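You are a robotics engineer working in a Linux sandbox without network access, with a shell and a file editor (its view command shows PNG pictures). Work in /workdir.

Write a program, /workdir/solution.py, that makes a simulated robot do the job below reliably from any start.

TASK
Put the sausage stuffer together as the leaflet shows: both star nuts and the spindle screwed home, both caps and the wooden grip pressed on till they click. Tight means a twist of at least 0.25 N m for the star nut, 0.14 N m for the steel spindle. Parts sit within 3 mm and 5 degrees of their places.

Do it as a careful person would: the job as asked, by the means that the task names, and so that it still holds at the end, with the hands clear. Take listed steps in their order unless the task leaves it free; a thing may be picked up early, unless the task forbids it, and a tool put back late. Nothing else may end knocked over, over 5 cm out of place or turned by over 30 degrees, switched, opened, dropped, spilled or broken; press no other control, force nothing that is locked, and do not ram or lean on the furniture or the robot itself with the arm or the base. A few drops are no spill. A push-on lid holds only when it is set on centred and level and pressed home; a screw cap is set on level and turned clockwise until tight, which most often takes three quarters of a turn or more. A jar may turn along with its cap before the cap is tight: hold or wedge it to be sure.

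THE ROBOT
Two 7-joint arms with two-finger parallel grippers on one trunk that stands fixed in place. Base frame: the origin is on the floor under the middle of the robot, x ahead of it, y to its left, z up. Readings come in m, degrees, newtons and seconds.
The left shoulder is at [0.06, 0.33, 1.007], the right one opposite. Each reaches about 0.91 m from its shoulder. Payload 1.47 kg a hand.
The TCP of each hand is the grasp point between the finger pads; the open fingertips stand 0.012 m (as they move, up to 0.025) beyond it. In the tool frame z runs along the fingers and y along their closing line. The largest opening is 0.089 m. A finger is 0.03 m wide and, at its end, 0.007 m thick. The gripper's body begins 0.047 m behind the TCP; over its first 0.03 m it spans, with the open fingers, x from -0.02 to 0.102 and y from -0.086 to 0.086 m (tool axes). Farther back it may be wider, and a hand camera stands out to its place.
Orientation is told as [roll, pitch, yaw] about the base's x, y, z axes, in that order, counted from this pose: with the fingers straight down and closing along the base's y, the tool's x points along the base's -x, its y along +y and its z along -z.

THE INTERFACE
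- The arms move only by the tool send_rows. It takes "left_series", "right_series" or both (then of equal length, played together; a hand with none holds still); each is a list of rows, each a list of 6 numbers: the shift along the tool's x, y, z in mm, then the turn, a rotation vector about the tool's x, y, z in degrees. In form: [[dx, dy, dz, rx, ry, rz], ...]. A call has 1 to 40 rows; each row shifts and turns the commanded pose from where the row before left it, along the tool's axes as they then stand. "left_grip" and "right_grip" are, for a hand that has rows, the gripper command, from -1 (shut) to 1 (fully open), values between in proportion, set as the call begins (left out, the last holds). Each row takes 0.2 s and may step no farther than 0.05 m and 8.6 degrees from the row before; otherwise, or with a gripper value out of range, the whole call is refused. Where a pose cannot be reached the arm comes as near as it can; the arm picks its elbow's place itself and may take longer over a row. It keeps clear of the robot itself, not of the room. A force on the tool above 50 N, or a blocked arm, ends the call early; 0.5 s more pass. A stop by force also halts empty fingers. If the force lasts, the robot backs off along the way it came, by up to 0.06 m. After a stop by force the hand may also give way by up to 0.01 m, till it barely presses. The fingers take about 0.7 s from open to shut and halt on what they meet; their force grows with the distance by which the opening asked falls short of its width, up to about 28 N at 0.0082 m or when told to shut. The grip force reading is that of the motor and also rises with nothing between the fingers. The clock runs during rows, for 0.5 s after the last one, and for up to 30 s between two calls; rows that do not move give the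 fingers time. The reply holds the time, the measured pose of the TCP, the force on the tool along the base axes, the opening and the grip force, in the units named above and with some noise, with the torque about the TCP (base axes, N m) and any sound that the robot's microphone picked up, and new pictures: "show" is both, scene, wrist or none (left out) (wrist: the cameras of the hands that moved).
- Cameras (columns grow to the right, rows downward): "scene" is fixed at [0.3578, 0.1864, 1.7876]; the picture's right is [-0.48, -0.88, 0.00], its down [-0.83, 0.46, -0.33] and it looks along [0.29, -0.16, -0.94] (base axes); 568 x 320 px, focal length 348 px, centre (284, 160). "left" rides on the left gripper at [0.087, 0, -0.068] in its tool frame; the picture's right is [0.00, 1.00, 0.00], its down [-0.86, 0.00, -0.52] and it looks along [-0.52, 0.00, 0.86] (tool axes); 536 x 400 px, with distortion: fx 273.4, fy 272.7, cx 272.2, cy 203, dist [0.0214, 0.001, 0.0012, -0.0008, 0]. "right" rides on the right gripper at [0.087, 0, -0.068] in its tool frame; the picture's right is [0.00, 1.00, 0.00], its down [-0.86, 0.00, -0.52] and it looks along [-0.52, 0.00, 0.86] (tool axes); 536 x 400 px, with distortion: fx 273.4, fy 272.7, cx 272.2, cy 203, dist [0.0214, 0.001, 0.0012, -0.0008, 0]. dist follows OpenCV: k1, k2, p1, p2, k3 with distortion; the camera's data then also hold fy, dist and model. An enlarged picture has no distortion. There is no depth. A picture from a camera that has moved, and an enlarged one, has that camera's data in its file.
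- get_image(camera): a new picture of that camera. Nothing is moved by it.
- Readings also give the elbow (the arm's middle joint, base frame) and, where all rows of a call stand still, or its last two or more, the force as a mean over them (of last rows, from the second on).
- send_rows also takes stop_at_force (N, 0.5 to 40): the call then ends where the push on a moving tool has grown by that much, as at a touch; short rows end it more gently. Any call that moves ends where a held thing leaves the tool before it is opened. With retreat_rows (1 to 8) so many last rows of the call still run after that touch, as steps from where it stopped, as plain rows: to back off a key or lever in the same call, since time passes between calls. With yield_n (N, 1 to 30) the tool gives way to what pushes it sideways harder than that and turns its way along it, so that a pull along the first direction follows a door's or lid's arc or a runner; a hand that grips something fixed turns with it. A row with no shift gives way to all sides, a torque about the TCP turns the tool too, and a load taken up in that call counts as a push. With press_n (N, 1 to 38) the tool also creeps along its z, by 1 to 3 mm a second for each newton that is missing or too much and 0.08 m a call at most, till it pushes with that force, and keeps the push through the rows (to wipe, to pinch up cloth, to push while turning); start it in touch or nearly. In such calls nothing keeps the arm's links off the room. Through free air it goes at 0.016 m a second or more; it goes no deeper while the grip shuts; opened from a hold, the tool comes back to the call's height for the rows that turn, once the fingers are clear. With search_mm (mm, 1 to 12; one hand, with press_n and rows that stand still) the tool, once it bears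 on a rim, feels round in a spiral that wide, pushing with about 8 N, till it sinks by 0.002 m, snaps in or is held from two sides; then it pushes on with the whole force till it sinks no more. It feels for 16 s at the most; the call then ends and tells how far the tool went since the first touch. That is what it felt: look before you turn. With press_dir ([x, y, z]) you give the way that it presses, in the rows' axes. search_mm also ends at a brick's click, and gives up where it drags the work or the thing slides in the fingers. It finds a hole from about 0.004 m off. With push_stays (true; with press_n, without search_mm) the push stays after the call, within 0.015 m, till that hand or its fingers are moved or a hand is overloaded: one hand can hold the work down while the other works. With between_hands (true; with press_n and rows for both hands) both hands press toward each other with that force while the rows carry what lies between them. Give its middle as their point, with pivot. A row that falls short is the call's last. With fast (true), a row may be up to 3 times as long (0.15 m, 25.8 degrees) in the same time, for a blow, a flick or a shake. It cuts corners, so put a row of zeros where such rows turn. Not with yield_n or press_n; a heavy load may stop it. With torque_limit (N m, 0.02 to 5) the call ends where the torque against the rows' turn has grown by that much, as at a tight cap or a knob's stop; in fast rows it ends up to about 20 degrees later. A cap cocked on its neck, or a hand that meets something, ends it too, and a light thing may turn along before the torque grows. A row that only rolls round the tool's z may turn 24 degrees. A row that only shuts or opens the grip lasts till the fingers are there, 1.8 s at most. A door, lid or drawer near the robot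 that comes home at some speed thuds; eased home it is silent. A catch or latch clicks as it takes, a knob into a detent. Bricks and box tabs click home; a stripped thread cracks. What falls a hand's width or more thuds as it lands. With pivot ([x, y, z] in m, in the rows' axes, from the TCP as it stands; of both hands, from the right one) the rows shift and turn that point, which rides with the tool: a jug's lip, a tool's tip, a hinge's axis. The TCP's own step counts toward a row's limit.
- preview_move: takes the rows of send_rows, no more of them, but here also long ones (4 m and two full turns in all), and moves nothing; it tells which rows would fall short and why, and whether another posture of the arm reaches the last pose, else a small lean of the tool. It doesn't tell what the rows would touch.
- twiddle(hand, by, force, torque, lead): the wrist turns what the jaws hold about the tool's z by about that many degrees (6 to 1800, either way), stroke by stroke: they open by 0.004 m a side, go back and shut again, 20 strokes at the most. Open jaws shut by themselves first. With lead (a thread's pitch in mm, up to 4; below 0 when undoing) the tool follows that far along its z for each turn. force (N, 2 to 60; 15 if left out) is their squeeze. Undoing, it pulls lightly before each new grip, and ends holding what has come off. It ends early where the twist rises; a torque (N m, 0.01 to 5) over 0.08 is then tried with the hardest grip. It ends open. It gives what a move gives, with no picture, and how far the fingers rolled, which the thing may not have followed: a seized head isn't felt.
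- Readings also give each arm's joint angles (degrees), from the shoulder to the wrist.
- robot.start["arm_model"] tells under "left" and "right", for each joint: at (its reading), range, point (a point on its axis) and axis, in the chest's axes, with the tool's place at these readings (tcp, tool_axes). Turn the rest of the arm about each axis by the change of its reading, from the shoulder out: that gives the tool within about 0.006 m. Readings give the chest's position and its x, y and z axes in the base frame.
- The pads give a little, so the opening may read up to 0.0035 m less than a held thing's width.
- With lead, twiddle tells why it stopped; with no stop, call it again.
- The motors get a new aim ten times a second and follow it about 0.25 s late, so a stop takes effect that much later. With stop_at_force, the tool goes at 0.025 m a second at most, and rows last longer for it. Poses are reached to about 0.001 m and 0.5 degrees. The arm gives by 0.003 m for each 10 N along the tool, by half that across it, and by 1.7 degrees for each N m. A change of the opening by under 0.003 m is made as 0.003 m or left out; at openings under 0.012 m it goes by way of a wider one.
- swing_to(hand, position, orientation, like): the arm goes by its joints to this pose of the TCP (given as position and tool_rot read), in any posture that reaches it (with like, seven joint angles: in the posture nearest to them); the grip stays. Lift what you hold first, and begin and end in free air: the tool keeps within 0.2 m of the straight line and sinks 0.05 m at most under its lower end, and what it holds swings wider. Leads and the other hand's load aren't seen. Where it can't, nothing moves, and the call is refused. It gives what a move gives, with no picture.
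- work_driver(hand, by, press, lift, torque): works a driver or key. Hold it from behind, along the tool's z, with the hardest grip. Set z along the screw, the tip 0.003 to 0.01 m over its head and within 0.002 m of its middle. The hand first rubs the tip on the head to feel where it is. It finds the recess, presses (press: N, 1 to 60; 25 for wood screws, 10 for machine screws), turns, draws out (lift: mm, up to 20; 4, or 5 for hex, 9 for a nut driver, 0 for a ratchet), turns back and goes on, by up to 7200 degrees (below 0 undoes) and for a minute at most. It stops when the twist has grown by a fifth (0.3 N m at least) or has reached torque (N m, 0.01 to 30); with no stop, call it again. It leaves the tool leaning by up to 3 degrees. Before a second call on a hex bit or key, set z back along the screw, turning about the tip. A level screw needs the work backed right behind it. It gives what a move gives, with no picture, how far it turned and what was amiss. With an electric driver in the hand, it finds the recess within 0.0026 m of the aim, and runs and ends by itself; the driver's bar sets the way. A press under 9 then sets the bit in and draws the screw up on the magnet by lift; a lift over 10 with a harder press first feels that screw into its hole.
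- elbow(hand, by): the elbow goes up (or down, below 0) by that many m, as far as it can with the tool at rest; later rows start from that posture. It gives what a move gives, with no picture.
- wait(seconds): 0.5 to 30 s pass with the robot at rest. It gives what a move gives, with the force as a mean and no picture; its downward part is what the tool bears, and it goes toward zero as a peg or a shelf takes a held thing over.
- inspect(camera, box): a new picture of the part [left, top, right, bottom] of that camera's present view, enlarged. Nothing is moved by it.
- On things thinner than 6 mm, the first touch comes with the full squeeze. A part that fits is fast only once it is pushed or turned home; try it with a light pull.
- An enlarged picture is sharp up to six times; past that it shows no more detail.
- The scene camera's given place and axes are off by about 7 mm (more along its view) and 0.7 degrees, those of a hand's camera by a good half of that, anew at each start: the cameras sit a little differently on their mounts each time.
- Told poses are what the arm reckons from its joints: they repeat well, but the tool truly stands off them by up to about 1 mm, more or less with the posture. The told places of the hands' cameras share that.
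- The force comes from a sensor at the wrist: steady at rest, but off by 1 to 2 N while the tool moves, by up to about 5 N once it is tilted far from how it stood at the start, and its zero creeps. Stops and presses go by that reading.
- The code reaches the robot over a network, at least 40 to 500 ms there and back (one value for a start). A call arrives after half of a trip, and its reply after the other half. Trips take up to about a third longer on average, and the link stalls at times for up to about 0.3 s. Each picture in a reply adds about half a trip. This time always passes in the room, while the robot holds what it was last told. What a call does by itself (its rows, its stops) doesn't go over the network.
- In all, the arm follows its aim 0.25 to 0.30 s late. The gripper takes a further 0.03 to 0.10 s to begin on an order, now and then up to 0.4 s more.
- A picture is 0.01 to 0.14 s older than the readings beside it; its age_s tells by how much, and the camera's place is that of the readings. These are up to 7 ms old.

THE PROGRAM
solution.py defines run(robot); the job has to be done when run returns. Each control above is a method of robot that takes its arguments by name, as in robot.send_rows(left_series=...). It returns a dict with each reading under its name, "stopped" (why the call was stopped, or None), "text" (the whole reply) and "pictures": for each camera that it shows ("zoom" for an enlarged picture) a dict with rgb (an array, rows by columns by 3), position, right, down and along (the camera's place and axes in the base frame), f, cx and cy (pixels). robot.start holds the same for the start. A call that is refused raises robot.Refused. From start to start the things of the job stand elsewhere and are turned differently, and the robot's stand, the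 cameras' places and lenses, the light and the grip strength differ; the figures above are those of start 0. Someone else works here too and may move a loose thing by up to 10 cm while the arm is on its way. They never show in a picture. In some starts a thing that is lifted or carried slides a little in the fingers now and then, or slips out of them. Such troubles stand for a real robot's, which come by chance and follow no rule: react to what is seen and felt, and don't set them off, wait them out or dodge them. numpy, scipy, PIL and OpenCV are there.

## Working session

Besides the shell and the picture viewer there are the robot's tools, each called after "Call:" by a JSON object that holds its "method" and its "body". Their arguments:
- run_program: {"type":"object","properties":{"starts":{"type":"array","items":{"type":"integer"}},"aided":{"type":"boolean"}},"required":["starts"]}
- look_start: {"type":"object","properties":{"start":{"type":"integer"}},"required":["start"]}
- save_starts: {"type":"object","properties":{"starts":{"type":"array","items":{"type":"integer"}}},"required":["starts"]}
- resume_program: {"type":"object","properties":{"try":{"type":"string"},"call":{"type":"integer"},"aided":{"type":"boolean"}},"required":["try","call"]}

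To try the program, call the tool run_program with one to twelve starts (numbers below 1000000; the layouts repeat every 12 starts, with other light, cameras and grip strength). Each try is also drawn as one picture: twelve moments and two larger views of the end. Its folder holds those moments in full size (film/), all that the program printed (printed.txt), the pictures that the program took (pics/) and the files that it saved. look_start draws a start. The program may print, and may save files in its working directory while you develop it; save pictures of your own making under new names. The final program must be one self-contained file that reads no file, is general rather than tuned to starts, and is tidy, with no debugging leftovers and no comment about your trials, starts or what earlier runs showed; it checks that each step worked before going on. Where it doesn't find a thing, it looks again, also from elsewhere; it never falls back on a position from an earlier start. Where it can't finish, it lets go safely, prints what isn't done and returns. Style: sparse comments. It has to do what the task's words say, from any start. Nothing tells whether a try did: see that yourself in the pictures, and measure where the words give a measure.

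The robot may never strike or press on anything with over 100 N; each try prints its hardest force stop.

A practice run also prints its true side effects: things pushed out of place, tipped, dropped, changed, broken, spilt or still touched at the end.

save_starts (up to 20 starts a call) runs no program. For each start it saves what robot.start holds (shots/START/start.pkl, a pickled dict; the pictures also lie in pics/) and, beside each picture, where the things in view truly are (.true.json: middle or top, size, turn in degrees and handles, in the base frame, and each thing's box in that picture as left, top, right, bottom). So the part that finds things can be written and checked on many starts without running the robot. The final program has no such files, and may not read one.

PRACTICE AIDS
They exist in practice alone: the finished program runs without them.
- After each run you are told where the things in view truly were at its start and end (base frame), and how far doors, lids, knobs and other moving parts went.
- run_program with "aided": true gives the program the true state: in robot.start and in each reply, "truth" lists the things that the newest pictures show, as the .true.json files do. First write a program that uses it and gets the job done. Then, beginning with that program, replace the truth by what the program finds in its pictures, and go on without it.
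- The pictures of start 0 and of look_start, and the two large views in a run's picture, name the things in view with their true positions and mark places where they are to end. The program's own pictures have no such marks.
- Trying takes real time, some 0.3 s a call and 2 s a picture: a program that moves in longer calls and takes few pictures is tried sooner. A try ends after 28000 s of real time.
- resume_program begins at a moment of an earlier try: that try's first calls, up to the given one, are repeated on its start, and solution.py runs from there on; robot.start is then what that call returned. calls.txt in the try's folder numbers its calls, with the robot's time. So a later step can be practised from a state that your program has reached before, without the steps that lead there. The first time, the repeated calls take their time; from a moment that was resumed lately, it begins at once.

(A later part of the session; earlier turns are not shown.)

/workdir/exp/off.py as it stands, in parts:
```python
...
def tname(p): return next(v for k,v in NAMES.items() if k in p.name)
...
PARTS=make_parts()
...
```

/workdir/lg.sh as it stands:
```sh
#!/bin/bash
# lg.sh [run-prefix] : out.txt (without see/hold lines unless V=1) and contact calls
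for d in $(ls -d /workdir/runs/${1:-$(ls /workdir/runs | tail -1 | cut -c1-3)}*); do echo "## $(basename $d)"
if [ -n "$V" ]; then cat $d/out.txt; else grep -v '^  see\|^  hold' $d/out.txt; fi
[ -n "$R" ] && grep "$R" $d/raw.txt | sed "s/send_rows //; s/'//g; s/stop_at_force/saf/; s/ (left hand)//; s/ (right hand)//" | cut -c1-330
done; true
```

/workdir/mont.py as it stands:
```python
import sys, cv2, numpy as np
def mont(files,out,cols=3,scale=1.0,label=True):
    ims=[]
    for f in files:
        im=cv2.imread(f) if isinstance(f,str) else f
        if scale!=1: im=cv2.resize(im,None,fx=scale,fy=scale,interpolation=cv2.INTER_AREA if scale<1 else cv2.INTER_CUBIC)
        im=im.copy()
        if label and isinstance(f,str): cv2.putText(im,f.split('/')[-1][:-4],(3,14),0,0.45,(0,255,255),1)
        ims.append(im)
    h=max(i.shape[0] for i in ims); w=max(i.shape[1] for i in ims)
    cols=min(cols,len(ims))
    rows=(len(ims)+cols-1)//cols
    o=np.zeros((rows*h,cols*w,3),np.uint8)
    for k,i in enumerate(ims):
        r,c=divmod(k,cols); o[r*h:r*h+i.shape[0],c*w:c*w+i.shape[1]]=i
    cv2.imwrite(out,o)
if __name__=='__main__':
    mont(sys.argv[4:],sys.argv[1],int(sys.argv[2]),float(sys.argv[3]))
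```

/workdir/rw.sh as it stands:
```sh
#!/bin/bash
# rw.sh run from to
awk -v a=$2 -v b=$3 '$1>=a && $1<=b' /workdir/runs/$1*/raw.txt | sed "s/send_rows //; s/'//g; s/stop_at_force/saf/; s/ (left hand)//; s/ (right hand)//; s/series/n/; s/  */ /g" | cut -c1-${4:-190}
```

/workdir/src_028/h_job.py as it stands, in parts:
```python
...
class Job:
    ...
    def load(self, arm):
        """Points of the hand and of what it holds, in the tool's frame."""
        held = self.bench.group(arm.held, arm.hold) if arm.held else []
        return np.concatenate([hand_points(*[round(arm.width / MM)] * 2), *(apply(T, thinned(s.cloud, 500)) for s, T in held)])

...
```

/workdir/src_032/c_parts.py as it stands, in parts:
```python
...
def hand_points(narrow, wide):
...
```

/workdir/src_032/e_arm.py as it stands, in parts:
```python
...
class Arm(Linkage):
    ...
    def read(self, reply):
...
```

Call:
{"method": "run_program", "body": {"starts": [181,184,185,186,189,190], "aided": true}}

```text
start 181: the program ran to its end; ended at 2073 s after 1076 calls; force stops 0; side effects: none; picture: runs/032_start181/film.png
truly, at the start (base frame, m): stuffer base middle [0.727, 0.121, 0.805], turned -91.0 degrees; filled canister middle [0.697, 0.405, 0.778], turned -90.0 degrees; white nozzle middle [0.772, 0.49, 0.738], turned -105.0 degrees; white piston middle [0.557, 0.302, 0.746], turned -2.0 degrees; green crossbar middle [0.655, -0.145, 0.744], turned -90.0 degrees; spacer tube middle [0.73, -0.105, 0.793], turned -90.0 degrees; spacer tube middle [0.73, -0.175, 0.793], turned -90.0 degrees; black handwheel middle [0.6, 0.505, 0.741], turned -90.0 degrees; star nut middle [0.599, -0.02, 0.73], turned 175.0 degrees; star nut middle [0.567, -0.121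, 0.738], turned -102.0 degrees; yellow vent cap middle [0.698, -0.201, 0.741], turned -104.0 degrees; steel spindle middle [0.705, -0.26, 0.741], turned 147.0 degrees; red wheel cap middle [0.58, -0.198, 0.737], turned -90.0 degrees; wooden grip middle [0.55, -0.264, 0.748], turned -117.0 degrees; press parts board middle [0.66, -0.185, 0.739], turned -90.0 degrees; canister board middle [0.66, 0.405, 0.728], turned -90.0 degrees
truly, at the end (base frame, m): stuffer base middle [0.727, 0.121, 0.805], turned -92.0 degrees; filled canister middle [0.738, 0.121, 0.786], turned -91.0 degrees; white nozzle middle [0.633, 0.123, 0.763], turned -91.0 degrees; white piston middle [0.727, 0.121, 0.824], turned -91.0 degrees; green crossbar middle [0.727, 0.121, 0.882], turned -91.0 degrees; spacer tube middle [0.729, 0.201, 0.801], turned -112.0 degrees; spacer tube middle [0.725, 0.04, 0.801], turned -83.0 degrees; black handwheel middle [0.727, 0.12, 0.925], turned 148.0 degrees; star nut middle [0.724, 0.041, 0.89], turned -101.0 degrees; star nut middle [0.729, 0.201, 0.89], turned -76.0 degrees; red wheel cap middle [0.727, 0.121, 0.933], turned -98.0 degrees; wooden grip middle [0.694, 0.142, 0.944], turned -119.0 degrees
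Looking again: the piston slipped out of the fingers
Looking again: the crossbar slipped out of the fingers
left []

start 184: the program ran to its end; ended at 2043 s after 952 calls; force stops 0; side effects: none; picture: runs/032_start184/film.png
truly, at the start (base frame, m): stuffer base middle [0.659, 0.084, 0.805], turned 164.0 degrees; filled canister middle [0.697, 0.405, 0.778], turned -90.0 degrees; white nozzle middle [0.72, 0.51, 0.745], turned -90.0 degrees; white piston middle [0.555, 0.307, 0.746], turned 51.0 degrees; green crossbar middle [0.655, -0.145, 0.744], turned -90.0 degrees; spacer tube middle [0.73, -0.105, 0.793], turned -90.0 degrees; spacer tube middle [0.73, -0.175, 0.793], turned -90.0 degrees; black handwheel middle [0.565, 0.498, 0.741], turned 92.0 degrees; star nut middle [0.553, -0.069, 0.738], turned 55.0 degrees; star nut middle [0.58, -0.133, 0.738], turned -90.0 degrees; yellow vent cap middle [0.655, -0.28, 0.741], turned 102.0 degrees; steel spindle middle [0.555, -0.32, 0.738], turned 67.0 degrees; red wheel cap middle [0.58, -0.198, 0.737], turned -90.0 degrees; wooden grip middle [0.552, -0.242, 0.748], turned -39.0 degrees; press parts board middle [0.66, -0.185, 0.739], turned -90.0 degrees
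truly, at the end (base frame, m): stuffer base middle [0.659, 0.084, 0.805], turned 164.0 degrees; filled canister middle [0.657, 0.073, 0.786], turned 164.0 degrees; white nozzle middle [0.686, 0.173, 0.763], turned 164.0 degrees; white piston middle [0.66, 0.084, 0.824], turned 164.0 degrees; green crossbar middle [0.66, 0.084, 0.882], turned -16.0 degrees; spacer tube middle [0.736, 0.062, 0.801], turned -30.0 degrees; spacer tube middle [0.583, 0.107, 0.801], turned -10.0 degrees; black handwheel middle [0.66, 0.084, 0.925], turned 154.0 degrees; star nut middle [0.736, 0.061, 0.89], turned 113.0 degrees; star nut middle [0.582, 0.106, 0.89], turned -68.0 degrees; yellow vent cap middle [0.634, 0.092, 0.833], turned -64.0 degrees; red wheel cap middle [0.66, 0.084, 0.933], turned -105.0 degrees; wooden grip middle [0.624, 0.101, 0.944], turned -1.0 degrees
Looking again: the canister slid in the fingers
left []

start 185: the program ran to its end; ended at 2005 s after 1030 calls; force stops 0; side effects: none; picture: runs/032_start185/film.png
truly, at the start (base frame, m): stuffer base middle [0.611, -0.394, 0.805], turned -27.0 degrees; filled canister middle [0.815, -0.171, 0.778], turned -135.0 degrees; white nozzle middle [0.903, -0.12, 0.742], turned 67.0 degrees; white piston middle [0.629, -0.172, 0.746], turned -36.0 degrees; green crossbar middle [0.396, -0.53, 0.744], turned -135.0 degrees; spacer tube middle [0.478, -0.555, 0.793], turned -135.0 degrees; spacer tube middle [0.428, -0.604, 0.793], turned -135.0 degrees; black handwheel middle [0.817, -0.031, 0.741], turned -135.0 degrees; star nut middle [0.398, -0.409, 0.738], turned -110.0 degrees; star nut middle [0.312, -0.444, 0.73], turned 170.0 degrees; yellow vent cap middle [0.304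, -0.627, 0.741], turned -127.0 degrees; steel spindle middle [0.304, -0.533, 0.741], turned 144.0 degrees; red wheel cap middle [0.487, -0.498, 0.737], turned 67.0 degrees; wooden grip middle [0.237, -0.549, 0.748], turned 0.0 degrees; press parts board middle [0.371, -0.562, 0.739], turned -135.0 degrees; canister board middle [0.788, -0.145, 0.728], turned -135.0 degrees
truly, at the end (base frame, m): stuffer base middle [0.611, -0.394, 0.805], turned -27.0 degrees; filled canister middle [0.615, -0.385, 0.786], turned -27.0 degrees; white nozzle middle [0.568, -0.478, 0.763], turned -27.0 degrees; white piston middle [0.61, -0.395, 0.824], turned -27.0 degrees; green crossbar middle [0.611, -0.394, 0.882], turned -27.0 degrees; spacer tube middle [0.54, -0.358, 0.801], turned -85.0 degrees; black handwheel middle [0.611, -0.394, 0.925], turned -87.0 degrees; star nut middle [0.54, -0.358, 0.89], turned -129.0 degrees; star nut middle [0.682, -0.431, 0.89], turned -26.0 degrees; steel spindle middle [0.611, -0.394, 0.878], turned 3.0 degrees; red wheel cap middle [0.611, -0.394, 0.935], turned 117.0 degrees; wooden grip middle [0.613, -0.433, 0.944], turned -91.0 degrees; press parts board middle [0.371, -0.562, 0.739], turned -135.0 degrees
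Looking again: no hand reaches the nozzle
Looking again: no hand reaches the nozzle
Looking again: no hand reaches the nozzle
Looking again: the crossbar slipped out of the fingers
left []

start 186: the program ran to its end; ended at 2078 s after 992 calls; force stops 0; side effects: none; picture: runs/032_start186/film.png
truly, at the start (base frame, m): stuffer base middle [0.659, 0.096, 0.805], turned 9.0 degrees; filled canister middle [0.682, 0.399, 0.778], turned -88.0 degrees; white nozzle middle [0.713, 0.511, 0.74], turned 138.0 degrees; white piston middle [0.553, 0.277, 0.746], turned 71.0 degrees; green crossbar middle [0.655, -0.145, 0.744], turned -90.0 degrees; spacer tube middle [0.73, -0.105, 0.793], turned -90.0 degrees; spacer tube middle [0.73, -0.175, 0.793], turned -90.0 degrees; black handwheel middle [0.582, 0.496, 0.741], turned -88.0 degrees; star nut middle [0.828, -0.058, 0.73], turned 142.0 degrees; star nut middle [0.535, -0.128, 0.73], turned -151.0 degrees; yellow vent cap middle [0.804, -0.31, 0.733], turned -88.0 degrees; steel spindle middle [0.551, -0.307, 0.738], turned 135.0 degrees; red wheel cap middle [0.695, -0.158, 0.737], turned 97.0 degrees; wooden grip middle [0.754, -0.251, 0.748], turned 103.0 degrees; press parts board middle [0.66, -0.185, 0.739], turned -90.0 degrees; canister board middle [0.645, 0.398, 0.728], turned -88.0 degrees
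truly, at the end (base frame, m): stuffer base middle [0.659, 0.096, 0.805], turned 9.0 degrees; filled canister middle [0.658, 0.108, 0.786], turned 9.0 degrees; white nozzle middle [0.674, 0.004, 0.763], turned 99.0 degrees; white piston middle [0.659, 0.097, 0.824], turned 8.0 degrees; green crossbar middle [0.66, 0.096, 0.882], turned 9.0 degrees; spacer tube middle [0.58, 0.082, 0.801], turned -73.0 degrees; spacer tube middle [0.739, 0.109, 0.801], turned 43.0 degrees; black handwheel middle [0.66, 0.096, 0.925], turned 176.0 degrees; star nut middle [0.58, 0.082, 0.89], turned 178.0 degrees; star nut middle [0.738, 0.109, 0.89], turned -178.0 degrees; yellow vent cap middle [0.686, 0.1, 0.833], turned 92.0 degrees; steel spindle middle [0.66, 0.096, 0.878], turned 177.0 degrees; red wheel cap middle [0.66, 0.096, 0.933], turned 152.0 degrees; wooden grip middle [0.62, 0.099, 0.944], turned 58.0 degrees
Looking again: the nozzle slipped out of the fingers
Looking again: the tube slipped out of the fingers
left []

start 189: the program ran to its end; ended at 1975 s after 972 calls; force stops 0; side effects: none; picture: runs/032_start189/film.png
truly, at the start (base frame, m): stuffer base middle [0.715, 0.11, 0.805], turned -90.0 degrees; filled canister middle [0.696, 0.408, 0.778], turned -88.0 degrees; white nozzle middle [0.715, 0.514, 0.745], turned -88.0 degrees; white piston middle [0.571, 0.259, 0.746], turned 68.0 degrees; green crossbar middle [0.817, -0.018, 0.736], turned -88.0 degrees; spacer tube middle [0.731, -0.107, 0.793], turned -89.0 degrees; spacer tube middle [0.732, -0.177, 0.793], turned -89.0 degrees; black handwheel middle [0.595, 0.505, 0.741], turned -88.0 degrees; star nut middle [0.553, -0.025, 0.73], turned 67.0 degrees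; star nut middle [0.563, -0.124, 0.738], turned 5.0 degrees; yellow vent cap middle [0.631, -0.3, 0.741], turned -61.0 degrees; steel spindle middle [0.717, -0.253, 0.741], turned 120.0 degrees; red wheel cap middle [0.671, -0.147, 0.737], turned 81.0 degrees; wooden grip middle [0.815, -0.308, 0.74], turned -3.0 degrees; press parts board middle [0.662, -0.188, 0.739], turned -89.0 degrees; canister board middle [0.659, 0.407, 0.728], turned -88.0 degrees
truly, at the end (base frame, m): stuffer base middle [0.715, 0.11, 0.805], turned -90.0 degrees; filled canister middle [0.728, 0.11, 0.786], turned -90.0 degrees; white nozzle middle [0.624, 0.111, 0.763], turned -90.0 degrees; white piston middle [0.715, 0.11, 0.824], turned -90.0 degrees; green crossbar middle [0.715, 0.11, 0.882], turned -90.0 degrees; spacer tube middle [0.714, 0.03, 0.801], turned -99.0 degrees; spacer tube middle [0.716, 0.19, 0.801], turned -105.0 degrees; black handwheel middle [0.715, 0.11, 0.925], turned 135.0 degrees; star nut middle [0.715, 0.19, 0.89], turned -174.0 degrees; star nut middle [0.715, 0.03, 0.89], turned 45.0 degrees; steel spindle middle [0.715, 0.11, 0.878], turned 46.0 degrees; red wheel cap middle [0.715, 0.11, 0.933], turned 143.0 degrees; wooden grip middle [0.687, 0.138, 0.944], turned -16.0 degrees
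Looking again: the piston slipped out of the fingers
left []

start 190: the program ran to its end; ended at 2333 s after 1027 calls; force stops 0; side effects: none; picture: runs/032_start190/film.png
truly, at the start (base frame, m): stuffer base middle [0.687, 0.103, 0.805], turned -88.0 degrees; filled canister middle [0.687, 0.402, 0.778], turned -91.0 degrees; white nozzle middle [0.713, 0.506, 0.745], turned -91.0 degrees; white piston middle [0.617, 0.282, 0.746], turned 159.0 degrees; green crossbar middle [0.655, -0.145, 0.744], turned -90.0 degrees; spacer tube middle [0.73, -0.105, 0.793], turned -90.0 degrees; spacer tube middle [0.73, -0.175, 0.793], turned -90.0 degrees; black handwheel middle [0.593, 0.504, 0.741], turned -91.0 degrees; star nut middle [0.585, -0.12, 0.738], turned 168.0 degrees; star nut middle [0.709, -0.048, 0.738], turned -176.0 degrees; yellow vent cap middle [0.692, -0.242, 0.741], turned 149.0 degrees; steel spindle middle [0.555, -0.294, 0.738], turned 117.0 degrees; red wheel cap middle [0.547, -0.049, 0.737], turned -32.0 degrees; wooden grip middle [0.761, -0.26, 0.748], turned 133.0 degrees; press parts board middle [0.66, -0.185, 0.739], turned -90.0 degrees; leaflet middle [1.007, 0.025, 0.853], turned -107.0 degrees
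truly, at the end (base frame, m): stuffer base middle [0.687, 0.103, 0.805], turned -88.0 degrees; filled canister middle [0.698, 0.103, 0.786], turned -87.0 degrees; white nozzle middle [0.593, 0.098, 0.763], turned -87.0 degrees; white piston middle [0.686, 0.103, 0.824], turned -87.0 degrees; green crossbar middle [0.687, 0.103, 0.882], turned -88.0 degrees; spacer tube middle [0.685, 0.183, 0.801], turned -103.0 degrees; spacer tube middle [0.689, 0.022, 0.801], turned -96.0 degrees; black handwheel middle [0.686, 0.104, 0.925], turned -131.0 degrees; star nut middle [0.684, 0.183, 0.89], turned 169.0 degrees; star nut middle [0.689, 0.023, 0.89], turned 139.0 degrees; yellow vent cap middle [0.688, 0.076, 0.833], turned 115.0 degrees; red wheel cap middle [0.687, 0.103, 0.933], turned -45.0 degrees; wooden grip middle [0.66, 0.074, 0.944], turned 122.0 degrees
Looking again: the nozzle is not where it was
Looking again: the crossbar slipped out of the fingers
left []
```

```bash
cd /workdir; V=1 ./lg.sh 032_start185 | sed -n '/fit nozzle/,/fit vent/p' | grep -v 'mount\|let_go\|== ck' | cut -c1-150; V=1 ./lg.sh 032_start185 | sed -n '/fit red/,/fit wood/p' | cut -c1-150; wc -l v/mc1.txt; grep -c '!' v/mc1.txt
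```

```text
  see nozzle r9 0.76 0.76 [ 0.2 -0.4 -0.3] err [ 0.3 -0.1 -1.5] tilt 98.0/17 yaw 96.7/67
TROUBLE no hand reaches the nozzle hover:1611 < straddle:1619 < pick:1633 < fit:1848
 swing right 97 1 True
survey r10 missing [] off []
  see nozzle r11 0.76 0.76 [-0.1 -0.1 -0. ] err [ 0.2 -0.1 -1.5] tilt 98.0/17 yaw 96.1/67
TROUBLE no hand reaches the nozzle hover:1611 < straddle:1619 < pick:1633 < fit:1848
survey r12 missing [] off []
  see nozzle r13 0.78 0.78 [0.2 0.  0. ] err [ 0.4 -0.1 -1.5] tilt 98.0/17 yaw 95.8/67
TROUBLE no hand reaches the nozzle hover:1611 < straddle:1619 < pick:1633 < fit:1848
survey r14 missing [] off []
  see nozzle r15 0.76 0.76 [-0.1 -0.1 -0.2] err [ 0.3 -0.2 -1.6] tilt 98.0/17 yaw 98.1/67
 pick nozzle right cost 8.6 tilt 39 call 222
  see nozzle r16 0.51 0.36 [-0.5 -0.5 -0. ] err [ 2.4 -1.2 -1.6] tilt 97.9/17 yaw 97.7/67
  hold r17 0.78 w34.0 [-0.6  0.   0. ] [ 0.5 -0.2  0.3] err [ 2.4 -0.1 -0.8] tilt 97.9/16 yaw 97.7/66
  hold r18 0.67 w34.0 [ 7.8 -0.  13.4] [-0.3  5.1 -0.2] err [ 5.8 -4.9  5.5] tilt 101.0/20 yaw 118.5/28
 set_down 237 6 
  see nozzle r19 0.78 0.74 [-2.1  3.3 -0.2] err [-0.1  0.  -0.9] tilt 96.0/6 yaw 120.5/26
 pick nozzle right cost 0.9 tilt 6 call 249
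  see nozzle r20 0.70 0.70 [ 0.1 -0.  -0. ] err [-0.3  0.4 -0.9] tilt 96.0/6 yaw 120.5/26
  hold r21 0.72 w20.4 [-0.2  0.1  0.1] [0.  0.2 0.1] err [-0.5  0.5 -0.8] tilt 95.9/6 yaw 119.3/26
  hold r22 0.69 w20.4 [ 0.2 -0.   0.1] [-0.   0.   0.1] err [ 0.5  0.5 -0.8] tilt 89.7/0 yaw -139.8/-28
  hold r23 0.72 w20.4 [-0.  -0.  -0.1] [ 0.   0.2 -0. ] err [ 0.4  0.3 -1.4] tilt 89.6/0 yaw -130.5/-27
  see canister r24 0.53 0.51 [-0.2 -0.5  0. ] err [-0.6 -0.1 -0.4] tilt 0.1/0 yaw -27.2/-27
 lower calls 274 1 off [ 0.7 -0.2 -0.8]
 over nozzle r25 views 2 sup 0.69 dz -1.3 err [-0.5 -0.3  0.7] tilt 89.9/2 yaw -130.1/-27
== ck 933 fit red cap [2036s]
 swing right 937 1 True
  see red cap r101 0.58 0.56 [ 0.1 -0.6 -0. ] err [-0.4 -0.4 -0. ] tilt 0.0/0 yaw -50.7/51
 pick red cap right cost 0.7 tilt 0 call 941
  see red cap r102 0.60 0.59 [-0.1  0.1 -0. ] err [-0.6 -0.3 -0.1] tilt 0.0/0 yaw -49.6/51
  hold r103 0.61 w22.0 [-0.2 -0.  -0.1] [0.1 0.2 0.1] err [ 0.3 -0.4 -0.2] tilt 0.2/0 yaw -49.5/50
  hold r104 0.56 w22.0 [-0.1  0.1  0.1] [-0.  -0.2  0. ] err [-0.1 -0.1 -0.2] tilt 0.3/0 yaw 18.1/118
  hold r105 0.51 w22.0 [ 0.3 -0.1 -0.1] [ 0.  0. -0.] err [ 0.  -0.1 -0.3] tilt 0.4/0 yaw 17.5/117
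  see spindle r106 0.58 0.58 [-0.2  0.   0. ] err [-0.3 -0.2 -0.2] tilt 0.1/0 yaw -86.9/3
== ck 966 insert red cap [2082s]
 lower calls 966 1 off [0.1 0.3 2. ]
 press 967 5 11.399999999999999
 over red cap r107 views 2 sup 0.61 dz 0.9 err [-0.2 -0.2 -0.9] tilt 0.1/0 yaw 18.5/118
== ck 980 fit wooden grip [2098s]
124 v/mc1.txt
26
```

```bash
cd /workdir && ./rw.sh 032_start185 966 976 200; echo; for s in 181 184 186; do n=$(grep 'insert red' runs/032_start$s/out.txt | awk '{print $3}'); ./rw.sh 032_start$s $((n+1)) $((n+7)) 200; echo; done; python3 - <<'E'
import glob,pickle
for f in sorted(glob.glob('/workdir/runs/032_start185/r1[01]*.pkl')):
    d=pickle.load(open(f,'rb'));print(f[-14:],[(t['name'][:5],t['centre'][2],round(t['yaw'])) for t in d['truth'] if t['name'][:3] in ('red','bla','ste')])
E
pgrep -fa mc.py; tail -3 v/mc1.txt
```

```text
966 {n: 6, saf: 8} t1904 [ 610.2 -394.1 962.9] F [ 0.1 0.3 -0.2] Mz 0.0 w 22.0 g 28.6 
967 {n: 8, saf: 4, yield_n: 2} t1906 [ 610.8 -394.1 950.8] F [-0.3 0.8 0.9] Mz -0.02 w 22.0 g 27.7 row 8: TOUCH 
968 {n: 1} t1907 [ 611. -394.1 950.7] F [-1. 0.4 3.6] Mz -0.01 w 22.0 g 28.1 
969 {n: 1} t1908 [ 610.9 -394.1 950.6] F [-0.8 -0.2 6.1] Mz -0.01 w 22.0 g 27.7 
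970 {n: 1} t1909 [ 611. -394.1 950.4] F [-2.4 -0.3 9.7] Mz -0.01 w 22.0 g 27.4 
971 {n: 1} t1910 [ 610.6 -394.6 949.9] F [-0.6 -0.5 11.2] Mz -0.01 w 22.0 g 27.5 {heard: snap}
972 {n: 2} t1911 [ 610.8 -394.6 949.9] F [0.7 0.4 0.3] Mz -0.01 w 22.0 g 27.9 
973 {n: 1, grip: -0.28} t1912 [ 610.7 -394.6 949.8] F [0. 0.6 0.1] Mz 0.0 w 32.1 g 0.0 
974 {n: 3} t1914 [ 611.3 -394.3 978.4] F [ 0. 0.5 -0.3] Mz -0.01 w 32.1 g 0.1 
975 {n: 2} t1915 [ 611.3 -394.6 978.2] F [ 0.2 0.5 -0.6] Mz -0.01 w 32.1 g 0.0 
976 wait {seconds: 0.5} t1916 [ 611.4 -394.6 978.2] F [ 0.2 0.5 -0.3] Mz -0.01 w 32.1 g 0.1 

1004 {n: 8, saf: 4, yield_n: 2} t1959 [729.8 120.5 953.9] F [-0.6 -0.6 1. ] Mz 0.01 w 21.6 g 27.9 row 8: TOUCH 
1005 {n: 1} t1960 [729.8 120.5 953.8] F [-1.4 -0.1 2.9] Mz 0.01 w 21.6 g 28.2 
1006 {n: 1} t1961 [729.8 120.4 953.7] F [-2.2 0.3 5.2] Mz 0.01 w 21.6 g 27.6 
1007 {n: 1} t1962 [729.7 120.5 953.7] F [-1.5 -0.1 7.1] Mz 0.01 w 21.6 g 27.8 
1008 {n: 1} t1962 [729.3 120.5 953.6] F [ 1. -0.7 8.5] Mz 0.03 w 21.6 g 27.7 
1009 {n: 1} t1963 [729.2 120.6 952.7] F [-2.6 0.1 10.6] Mz 0.02 w 21.6 g 27.7 {heard: snap}
1010 {n: 2} t1964 [729.5 120.5 952.7] F [-3.8 0.7 1.7] Mz 0.02 w 21.6 g 27.8 

886 {n: 8, saf: 4, yield_n: 2} t1922 [663.1 82.9 955. ] F [ 0.2 -0.3 0.6] Mz 0.02 w 21.8 g 22.9 row 8: TOUCH 
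887 {n: 1} t1923 [663.1 82.8 954.9] F [-0.2 -0.1 2.5] Mz 0.02 w 21.8 g 22.9 
888 {n: 1} t1924 [663.2 82.7 954.9] F [-1.2 0.6 4.8] Mz 0.01 w 21.8 g 23.1 
889 {n: 1} t1925 [663. 82.6 954.8] F [0.1 0. 7.4] Mz 0.02 w 21.8 g 22.9 
890 {n: 1} t1926 [662.3 82.9 953.7] F [-1. 0.2 9. ] Mz 0.03 w 21.8 g 23.1 {heard: snap}
891 {n: 2} t1927 [662.4 82.9 953.7] F [ 1. -0.8 0.3] Mz 0.02 w 21.8 g 22.2 
892 {n: 1, grip: -0.28} t1929 [662.4 82.9 953.7] F [ 0.5 -0.3 -0.2] Mz 0.01 w 31.6 g 0.2 

929 {n: 8, saf: 4, yield_n: 2} t1981 [662.2 98. 956.1] F [1.4 1. 2. ] Mz -0.01 w 21.5 g 24.8 
930 {n: 1} t1982 [662.2 98.1 956. ] F [0.4 0.1 4.5] Mz 0.01 w 21.5 g 25.2 
931 {n: 1} t1983 [662.5 98.3 956. ] F [ 0.1 -0.3 6.3] Mz 0.0 w 21.5 g 24.8 
932 {n: 1} t1984 [662.5 98.1 955.9] F [1. 1.2 7.8] Mz 0.0 w 21.5 g 24.7 
933 {n: 1} t1985 [662.2 97.9 955.1] F [ 0.1 -0.5 9. ] Mz 0.0 w 21.5 g 24.6 {heard: snap}
934 {n: 2} t1986 [662.3 98. 955.1] F [0.6 0.2 2.6] Mz -0.01 w 21.5 g 24.9 
935 {n: 1, grip: -0.28} t1987 [661.9 97.9 953.1] F [ 0.8 0.7 -0.5] Mz -0.01 w 32.0 g 0.1 

/r100_over.pkl [('black', 0.925, -87), ('steel', 0.878, 3), ('red w', 0.737, 51)]
5/r101_see.pkl [('black', 0.925, -87), ('steel', 0.878, 3), ('red w', 0.737, 51)]
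5/r102_see.pkl [('black', 0.925, -87), ('steel', 0.878, 3), ('red w', 0.737, 51)]
/r103_hold.pkl [('black', 0.925, -87), ('steel', 0.878, 3), ('red w', 0.762, 50)]
/r104_hold.pkl [('black', 0.925, -87), ('steel', 0.878, 3), ('red w', 0.997, 118)]
/r105_hold.pkl [('black', 0.925, -87), ('steel', 0.878, 3), ('red w', 0.974, 117)]
5/r106_see.pkl [('black', 0.925, -87), ('steel', 0.878, 3), ('red w', 0.974, 117)]
/r107_over.pkl [('black', 0.925, -87), ('steel', 0.878, 3), ('red w', 0.933, 118)]
5/r108_see.pkl [('black', 0.925, -87), ('steel', 0.878, 3), ('red w', 0.933, 118)]
5/r109_see.pkl [('black', 0.925, -87), ('steel', 0.878, 3), ('red w', 0.933, 118)]
/r110_hold.pkl [('black', 0.925, -87), ('steel', 0.878, 3), ('red w', 0.933, 118)]
/r111_hold.pkl [('black', 0.925, -87), ('steel', 0.878, 3), ('red w', 0.933, 118)]
/r112_hold.pkl [('black', 0.925, -87), ('steel', 0.878, 3), ('red w', 0.933, 118)]
5/r113_see.pkl [('black', 0.925, -87), ('steel', 0.878, 3), ('red w', 0.933, 118)]
/r114_over.pkl [('black', 0.925, -87), ('steel', 0.878, 3), ('red w', 0.935, 117)]
145 L6 drop [ -57. -175.  738.] tilt 180 to -16 |star r102.3 t0 set0 !!no hand reaches the star nut (251s) 251s
146 L10 drop [-85. 371. 734.] tilt 168 to -40 |hand !!no hand reaches the handwheel 1s
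147 L0 move [-106. -444.  748.] tilt 0 to -5 |wood r3.4 t45 in45 3s
```

```bash
cd /workdir && V=1 ./lg.sh 032_start185 | sed -n '/fit wood/,$p' | cut -c1-150; ./rw.sh 032_start185 1010 1030 200; grep -h -A3 'insert wooden' runs/0[23]*/out.txt | grep 'press' | awk '{printf "%s:%.0f ", $3,$4}'
```

```text
== ck 980 fit wooden grip [2098s]
 swing right 981 1 True
  see wooden grip r108 0.67 0.66 [ 0.  -0.6 -0.1] err [-0.1 -0.8 -0.1] tilt 0.0/0 yaw -43.6/0
 pick wooden grip right cost 1.5 tilt 30 call 988
  see wooden grip r109 0.79 0.75 [-0.   0.1 -0. ] err [-0.1 -0.5 -0.1] tilt 0.0/0 yaw -44.8/0
  hold r110 0.72 w19.6 [ 0.5 -0.  -0.6] [0.  0.5 0. ] err [-1.1  0.4 -0.5] tilt 0.6/0 yaw -44.7/0
  hold r111 0.66 w20.4 [-0.4 -0.  -0.3] [0.  0.2 0. ] err [-0.   1.1 -0.5] tilt 0.2/2 yaw -116.6/-91
  hold r112 0.68 w20.4 [ 0.2 -0.  -0.2] [ 0.1  0.1 -0.1] err [ 0.2  0.6 -0.6] tilt 0.3/2 yaw -116.5/-91
  see handwheel r113 0.43 0.38 [0.1 0.1 0. ] err [-0.1  0.3 -1.4] tilt 0.1/0 yaw -86.5/-87
== ck 1014 insert wooden grip [2145s]
 lower calls 1014 1 off [-0.4 -0.2  1.6]
 press 1015 5 8.799999999999999
 over wooden grip r114 views 2 sup 0.64 dz 1.4 err [ 0.3 -0.  -1.4] tilt 0.1/0 yaw -116.6/-91
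 let_go 1028 1 
LEFT []
end call 1030 [2165s, cpu 301s, 425 MB]
1010 wait {seconds: 0.5} t1978 [ 612.2 -437.6 1003.2] F [-0.3 0.2 0.1] Mz -0.03 w 20.4 g 27.8 
1012 wait {seconds: 0.5} t1980 [ 612.2 -437.6 1003.1] F [-0.4 0.3 0.2] Mz -0.04 w 20.4 g 27.5 
1014 {n: 7, saf: 8} t1983 [ 612.5 -437.5 976.2] F [-0.6 0.4 0.3] Mz -0.05 w 20.4 g 27.6 
1015 {n: 10, saf: 4, yield_n: 2} t1986 [ 612.1 -437.5 959. ] F [-0.9 0.3 3.7] Mz -0.03 w 20.4 g 28.3 
1016 {n: 1} t1987 [ 612.5 -437.7 958.8] F [-1.6 0.5 6.6] Mz -0.04 w 20.4 g 28.0 
1017 {n: 1} t1988 [ 612.5 -437.8 958.6] F [-1. 0.5 9.8] Mz -0.03 w 20.4 g 27.5 
1018 {n: 1} t1988 [ 612.7 -438.2 958.4] F [-1.8 0.8 12.7] Mz -0.02 w 20.4 g 27.6 
1019 {n: 1} t1989 [ 612.1 -441.2 954.6] F [ 1. -3.6 9.1] Mz -0.09 w 20.0 g 27.9 {heard: snap, pop}
1020 {n: 1} t1990 [ 612.2 -441.1 954.6] F [-0.7 -4.1 5.1] Mz -0.05 w 20.0 g 27.7 
1021 {n: 1, grip: -0.3} t1992 [ 612.1 -441.1 954.7] F [-0.7 0.5 0.2] Mz -0.06 w 30.4 g 0.0 
1022 {n: 6} t1994 [ 612.5 -437. 1002. ] F [-0.5 0.1 0.1] Mz -0.05 w 30.4 g 0.1 
1023 {n: 2} t1995 [ 612.8 -436.9 1003.4] F [-0.6 0.3 0.1] Mz -0.06 w 30.4 g 0.1 
1024 wait {seconds: 0.5} t1996 [ 612.8 -436.9 1003.3] F [-0.5 0.2 -0.1] Mz -0.05 w 30.4 g 0.1 
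1026 {n: 4} t1998 [ 573.1 -429.2 1023.1] F [-0.5 0.7 0.3] Mz -0.04 w 30.4 g 0.0 
1027 wait {seconds: 0.5} t1999 [ 573.1 -429.2 1023.2] F [-0.4 0.3 0. ] Mz -0.04 w 30.4 g 0.1 
1029 {n: 1} t2001 [ 573.1 -429.2 1023.2] F [-0.5 0.5 0.1] Mz -0.05 w 30.4 g 0.1 
1030 {n: 19} t2005 [ 379.3 -445.6 1106. ] F [-0.5 0.4 0. ] Mz -0.02 w 30.4 g 0.0 
630:6 667:7 8:0 9:0 9:0 8:15 7:14 9:15 9:16 10:15 9:14 7:13 9:16 8:17 9:15 6:14 8:14 8:14 5:9 8:14 8:14 10:17 
```

```bash
cd /workdir && grep -oh "heard.*" runs/0[23]*/raw.txt | sort | uniq -c; grep '!' v/mc1.txt | cut -c1-150; awk '{t=$NF+0; if (t>60) print}' v/mc1.txt | grep -v '!' | cut -c1-190; grep -c drop v/mc1.txt; grep -c move v/mc1.txt
```

```text
     70 heard': 'snap'}
      1 heard': 'snap, pop'}
      6 heard': 'thud'}
      1 heard': 'thud, thud'}
25 L6 drop [ 182. -286.  727.] tilt 90 to -79 |vent l0.0 t0 set0 !!no hand reaches the vent cap 6s
27 L0 drop [ 196. -195.  733.] tilt 82 to 145 |spin !!no hand reaches the spindle 1s
31 L6 drop [  49. -310.  737.] tilt 180 to -176 |red  r102.7 t0 set0 l102.4 t0 r102.4 t0 set0 !!no hand reaches the red cap (386s) 386s
32 L10 drop [138. -11. 727.] tilt 90 to -119 |vent l0.0 t0 set0 !!no hand reaches the vent cap 10s
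36 L4 drop [-135. -277.  729.] tilt 83 to 79 |vent l0.0 t0 set0 !!no hand reaches the vent cap (29s) 29s
37 L1 move [ 114. -334.  735.] tilt 89 to 61 |spin !!no hand reaches the spindle 2s
45 L11 drop [125. -87. 730.] tilt 180 to 0 |star l102.6 t0 set0 l102.3 t0 !!no hand reaches the star nut (119s) 119s
49 L0 drop [  88. -372.  737.] tilt 90 to -176 |tube !!no hand reaches the tube 3s
54 L3 drop [ 152. -321.  727.] tilt 90 to 151 |vent l0.2 t0 set0 l76.6 t15 set15 l75.2 t15 l72.2 t0 set0 !!no hand reaches the vent cap (170s) 170s
64 L6 drop [136.   8. 730.] tilt 86 to -137 |wood !!no hand reaches the wooden grip 4s
72 L11 drop [ 10. 147. 736.] tilt 166 to -163 |hand !!no hand reaches the handwheel 1s
75 L7 drop [ 119. -249.  732.] tilt 105 to -3 |vent l0.0 t0 set0 !!no hand reaches the vent cap 10s
77 L0 drop [-62. 281. 735.] tilt 167 to -126 |hand !!no hand reaches the handwheel 0s
102 L5 drop [  30. -236.  735.] tilt 90 to 18 |vent r0.0 t0 set0 !!no hand reaches the vent cap 12s
103 L6 drop [  74. -180.  737.] tilt 90 to 38 |tube !!no hand reaches the tube 4s
106 L6 drop [  58. -112.  730.] tilt 86 to 149 |wood !!no hand reaches the wooden grip 6s
116 L2 move [  95. -418.  741.] tilt 0 to -81 |vent l0.1 t9 set0 !!no hand reaches the vent cap 9s
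121 L3 drop [ 137. -156.  730.] tilt 180 to -111 |star l102.6 t0 set0 l102.3 t0 !!no hand reaches the star nut (116s) 116s
122 L10 drop [ -5. 381. 735.] tilt 167 to 56 |hand !!no hand reaches the handwheel 1s
123 L0 drop [ -36. -266.  738.] tilt 180 to 100 |star r102.3 t0 set0 !!no hand reaches the star nut (264s) 264s
126 L3 move [125. 268. 776.] tilt 10 to 0 |cani !!no hand reaches the canister 8s
127 L6 move [115. 260. 776.] tilt 10 to -2 |cani !!no hand reaches the canister 6s
129 L6 drop [ 106. -254.  737.] tilt 97 to -9 |tube !!no hand reaches the tube 3s
144 L3 drop [ 24. 270. 735.] tilt 167 to 103 |hand !!no hand reaches the handwheel 1s
145 L6 drop [ -57. -175.  738.] tilt 180 to -16 |star r102.3 t0 set0 !!no hand reaches the star nut (251s) 251s
146 L10 drop [-85. 371. 734.] tilt 168 to -40 |hand !!no hand reaches the handwheel 1s
28 L7 move [-131. -212.  731.] tilt 90 to 170 |red  l12.1 t30 set26 l4.4 t6 in80 (120s) 120s
43 L6 drop [ 121. -176.  738.] tilt 90 to 149 |star r22.2 t30 set30 l8.5 t30 in60 (270s) 270s
117 L1 drop [-49. -45. 731.] tilt 90 to 141 |red  r11.8 t10 set6 l4.3 t6 in80 (99s) 99s
120 L3 drop [ -79. -110.  731.] tilt 90 to -52 |red  l10.9 t10 set6 l4.5 t6 in80 (61s) 61s
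134 L9 drop [  83. -192.  738.] tilt 86 to 72 |wood r15.4 t4 set4 l6.2 t11 in75 (110s) 110s
70
54
```

```bash
cd /workdir && pkill -f mc.py; cat > exp/drops.py <<'E'
exec(open('/workdir/exp/off.py').read())
import re
for run in sorted(glob.glob('runs/0[2-9]*')):
    if not os.path.exists(run+'/out.txt') or run[5:8]<sys.argv[1]: continue
    t=open(run+'/out.txt').read()
    for m in re.finditer(r'TROUBLE the ([a-z ]+) slipped out.*?\n== ck (\d+).*?survey r(\d+)',t,re.S):
        d=pickle.load(open(f'{run}/ck{m[2]}.pkl','rb'));a=[x for x in d['arms'] if x[0]==d['active']][0];p=[p for p in PARTS if p.name==m[1]][0]
        s=pickle.load(open(f'{run}/r{int(m[3]):03d}_survey.pkl','rb'))
        print(run[5:],m[1],'hand',(a[3][:3,3]*1e3).round(),[((np.array(u['centre'])*1e3).round().tolist(),u['tilt']) for u in s['truth'] if u['name']==tname(p)][:2])
E
python3 exp/drops.py 020
```

```text
027_start134 piston hand [582.  83. 848.] [([566.0, 83.0, 738.0], 0)]
028_start148 nozzle hand [708. 413. 785.] [([710.0, 434.0, 741.0], 90)]
028_start152 tube hand [684.  28. 897.] [([689.0, 31.0, 801.0], 0), ([730.0, -175.0, 793.0], 0)]
029_start167 nozzle hand [249. 794. 797.] [([234.0, 773.0, 741.0], 6)]
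031_start176 tube hand [ 643.  292. 1132.] [([689.0, 30.0, 801.0], 0), ([646.0, 281.0, 793.0], 0)]
031_start176 red cap hand [598.  -2. 879.] [([550.0, 219.0, 731.0], 86)]
031_start179 handwheel hand [210. 664. 798.] [([160.0, 640.0, 741.0], 0)]
031_start179 red cap hand [526. 380. 900.] [([485.0, 361.0, 731.0], 86)]
032_start181 piston hand [560. 197. 828.] [([565.0, 220.0, 742.0], 7)]
032_start181 crossbar hand [ 651. -141.  794.] [([654.0, -145.0, 744.0], 0)]
032_start185 crossbar hand [ 465. -497.  833.] [([441.0, -502.0, 744.0], 0)]
032_start186 nozzle hand [696. 400. 796.] [([666.0, 462.0, 741.0], 90)]
032_start186 tube hand [734. 104. 964.] [([580.0, 82.0, 801.0], 0), ([739.0, 109.0, 801.0], 0)]
032_start189 piston hand [600.  63. 884.] [([597.0, 63.0, 738.0], 0)]
032_start190 crossbar hand [645. -48. 903.] [([651.0, -72.0, 749.0], 3)]
```

```bash
cd /workdir && export OMP_NUM_THREADS=1 OPENBLAS_NUM_THREADS=1
python3 -m cProfile -s tottime exp/mc.py 120 121 2>&1 | head -22 | cut -c1-150; python3 - <<'E'
exec(open('/workdir/exp/off.py').read())
print(len(hand_points(22,32)),[(p.name,[len(g.poses) for g in p.grasps],len(p.shape.cloud)) for p in PARTS])
E
```

```text
120 L3 drop [ -79. -110.  731.] tilt 90 to -52 |red  l10.9 t10 set6 l4.5 t6 in80 (71s) 71s
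         8496155 function calls (8479598 primitive calls) in 72.934 seconds

   Ordered by: internal time

   ncalls  tottime  percall  cumtime  percall filename:lineno(function)
    12985   14.458    0.001   14.667    0.001 g_plan.py:70(<genexpr>)
    11552   14.182    0.001   14.198    0.001 a_math.py:75(apply)
     6065    7.479    0.001   19.291    0.003 f_bench.py:33(cells)
     5289    6.617    0.001    9.044    0.002 e_arm.py:53(strain)
     5289    5.995    0.001   25.843    0.005 e_arm.py:72(solve)
   147054    4.939    0.000    4.939    0.000 {built-in method numpy._core._multiarray_umath.c_einsum}
    22008    4.264    0.000    4.264    0.000 _methods.py:98(_clip)
    10966    1.540    0.000    1.540    0.000 {method 'argsort' of 'numpy.ndarray' objects}
    51903    1.399    0.000    3.521    0.000 numeric.py:1556(cross)
   129129    1.030    0.000    1.030    0.000 {method 'astype' of 'numpy.ndarray' objects}
    52479    0.697    0.000    2.009    0.000 a_math.py:37(unit)
   311727    0.634    0.000    0.990    0.000 numeric.py:1420(normalize_axis_tuple)
      598    0.561    0.001    0.561    0.001 {method 'at' of 'numpy.ufunc' objects}
      248    0.467    0.002   67.589    0.273 g_plan.py:57(cost)
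   155757    0.449    0.000    1.652    0.000 numeric.py:1482(moveaxis)
      220    0.433    0.002    0.433    0.002 {dilate}
2857 [('base', [], 11114), ('canister', [456], 8985), ('nozzle', [2592, 2592, 240], 951), ('vent cap', [4080, 4032], 200), ('piston', [1584], 1936), ('tube', [624, 3360], 1370), ('tube', [624, 3360], 1370), ('crossbar', [54, 2376], 2222), ('star nut', [1584, 4800], 462), ('star nut', [1584, 4800], 462), ('spindle', [2448, 1440], 772), ('handwheel', [1296], 1986), ('red cap', [5040, 2880], 264), ('wooden grip', [2448, 4032], 344)]
```

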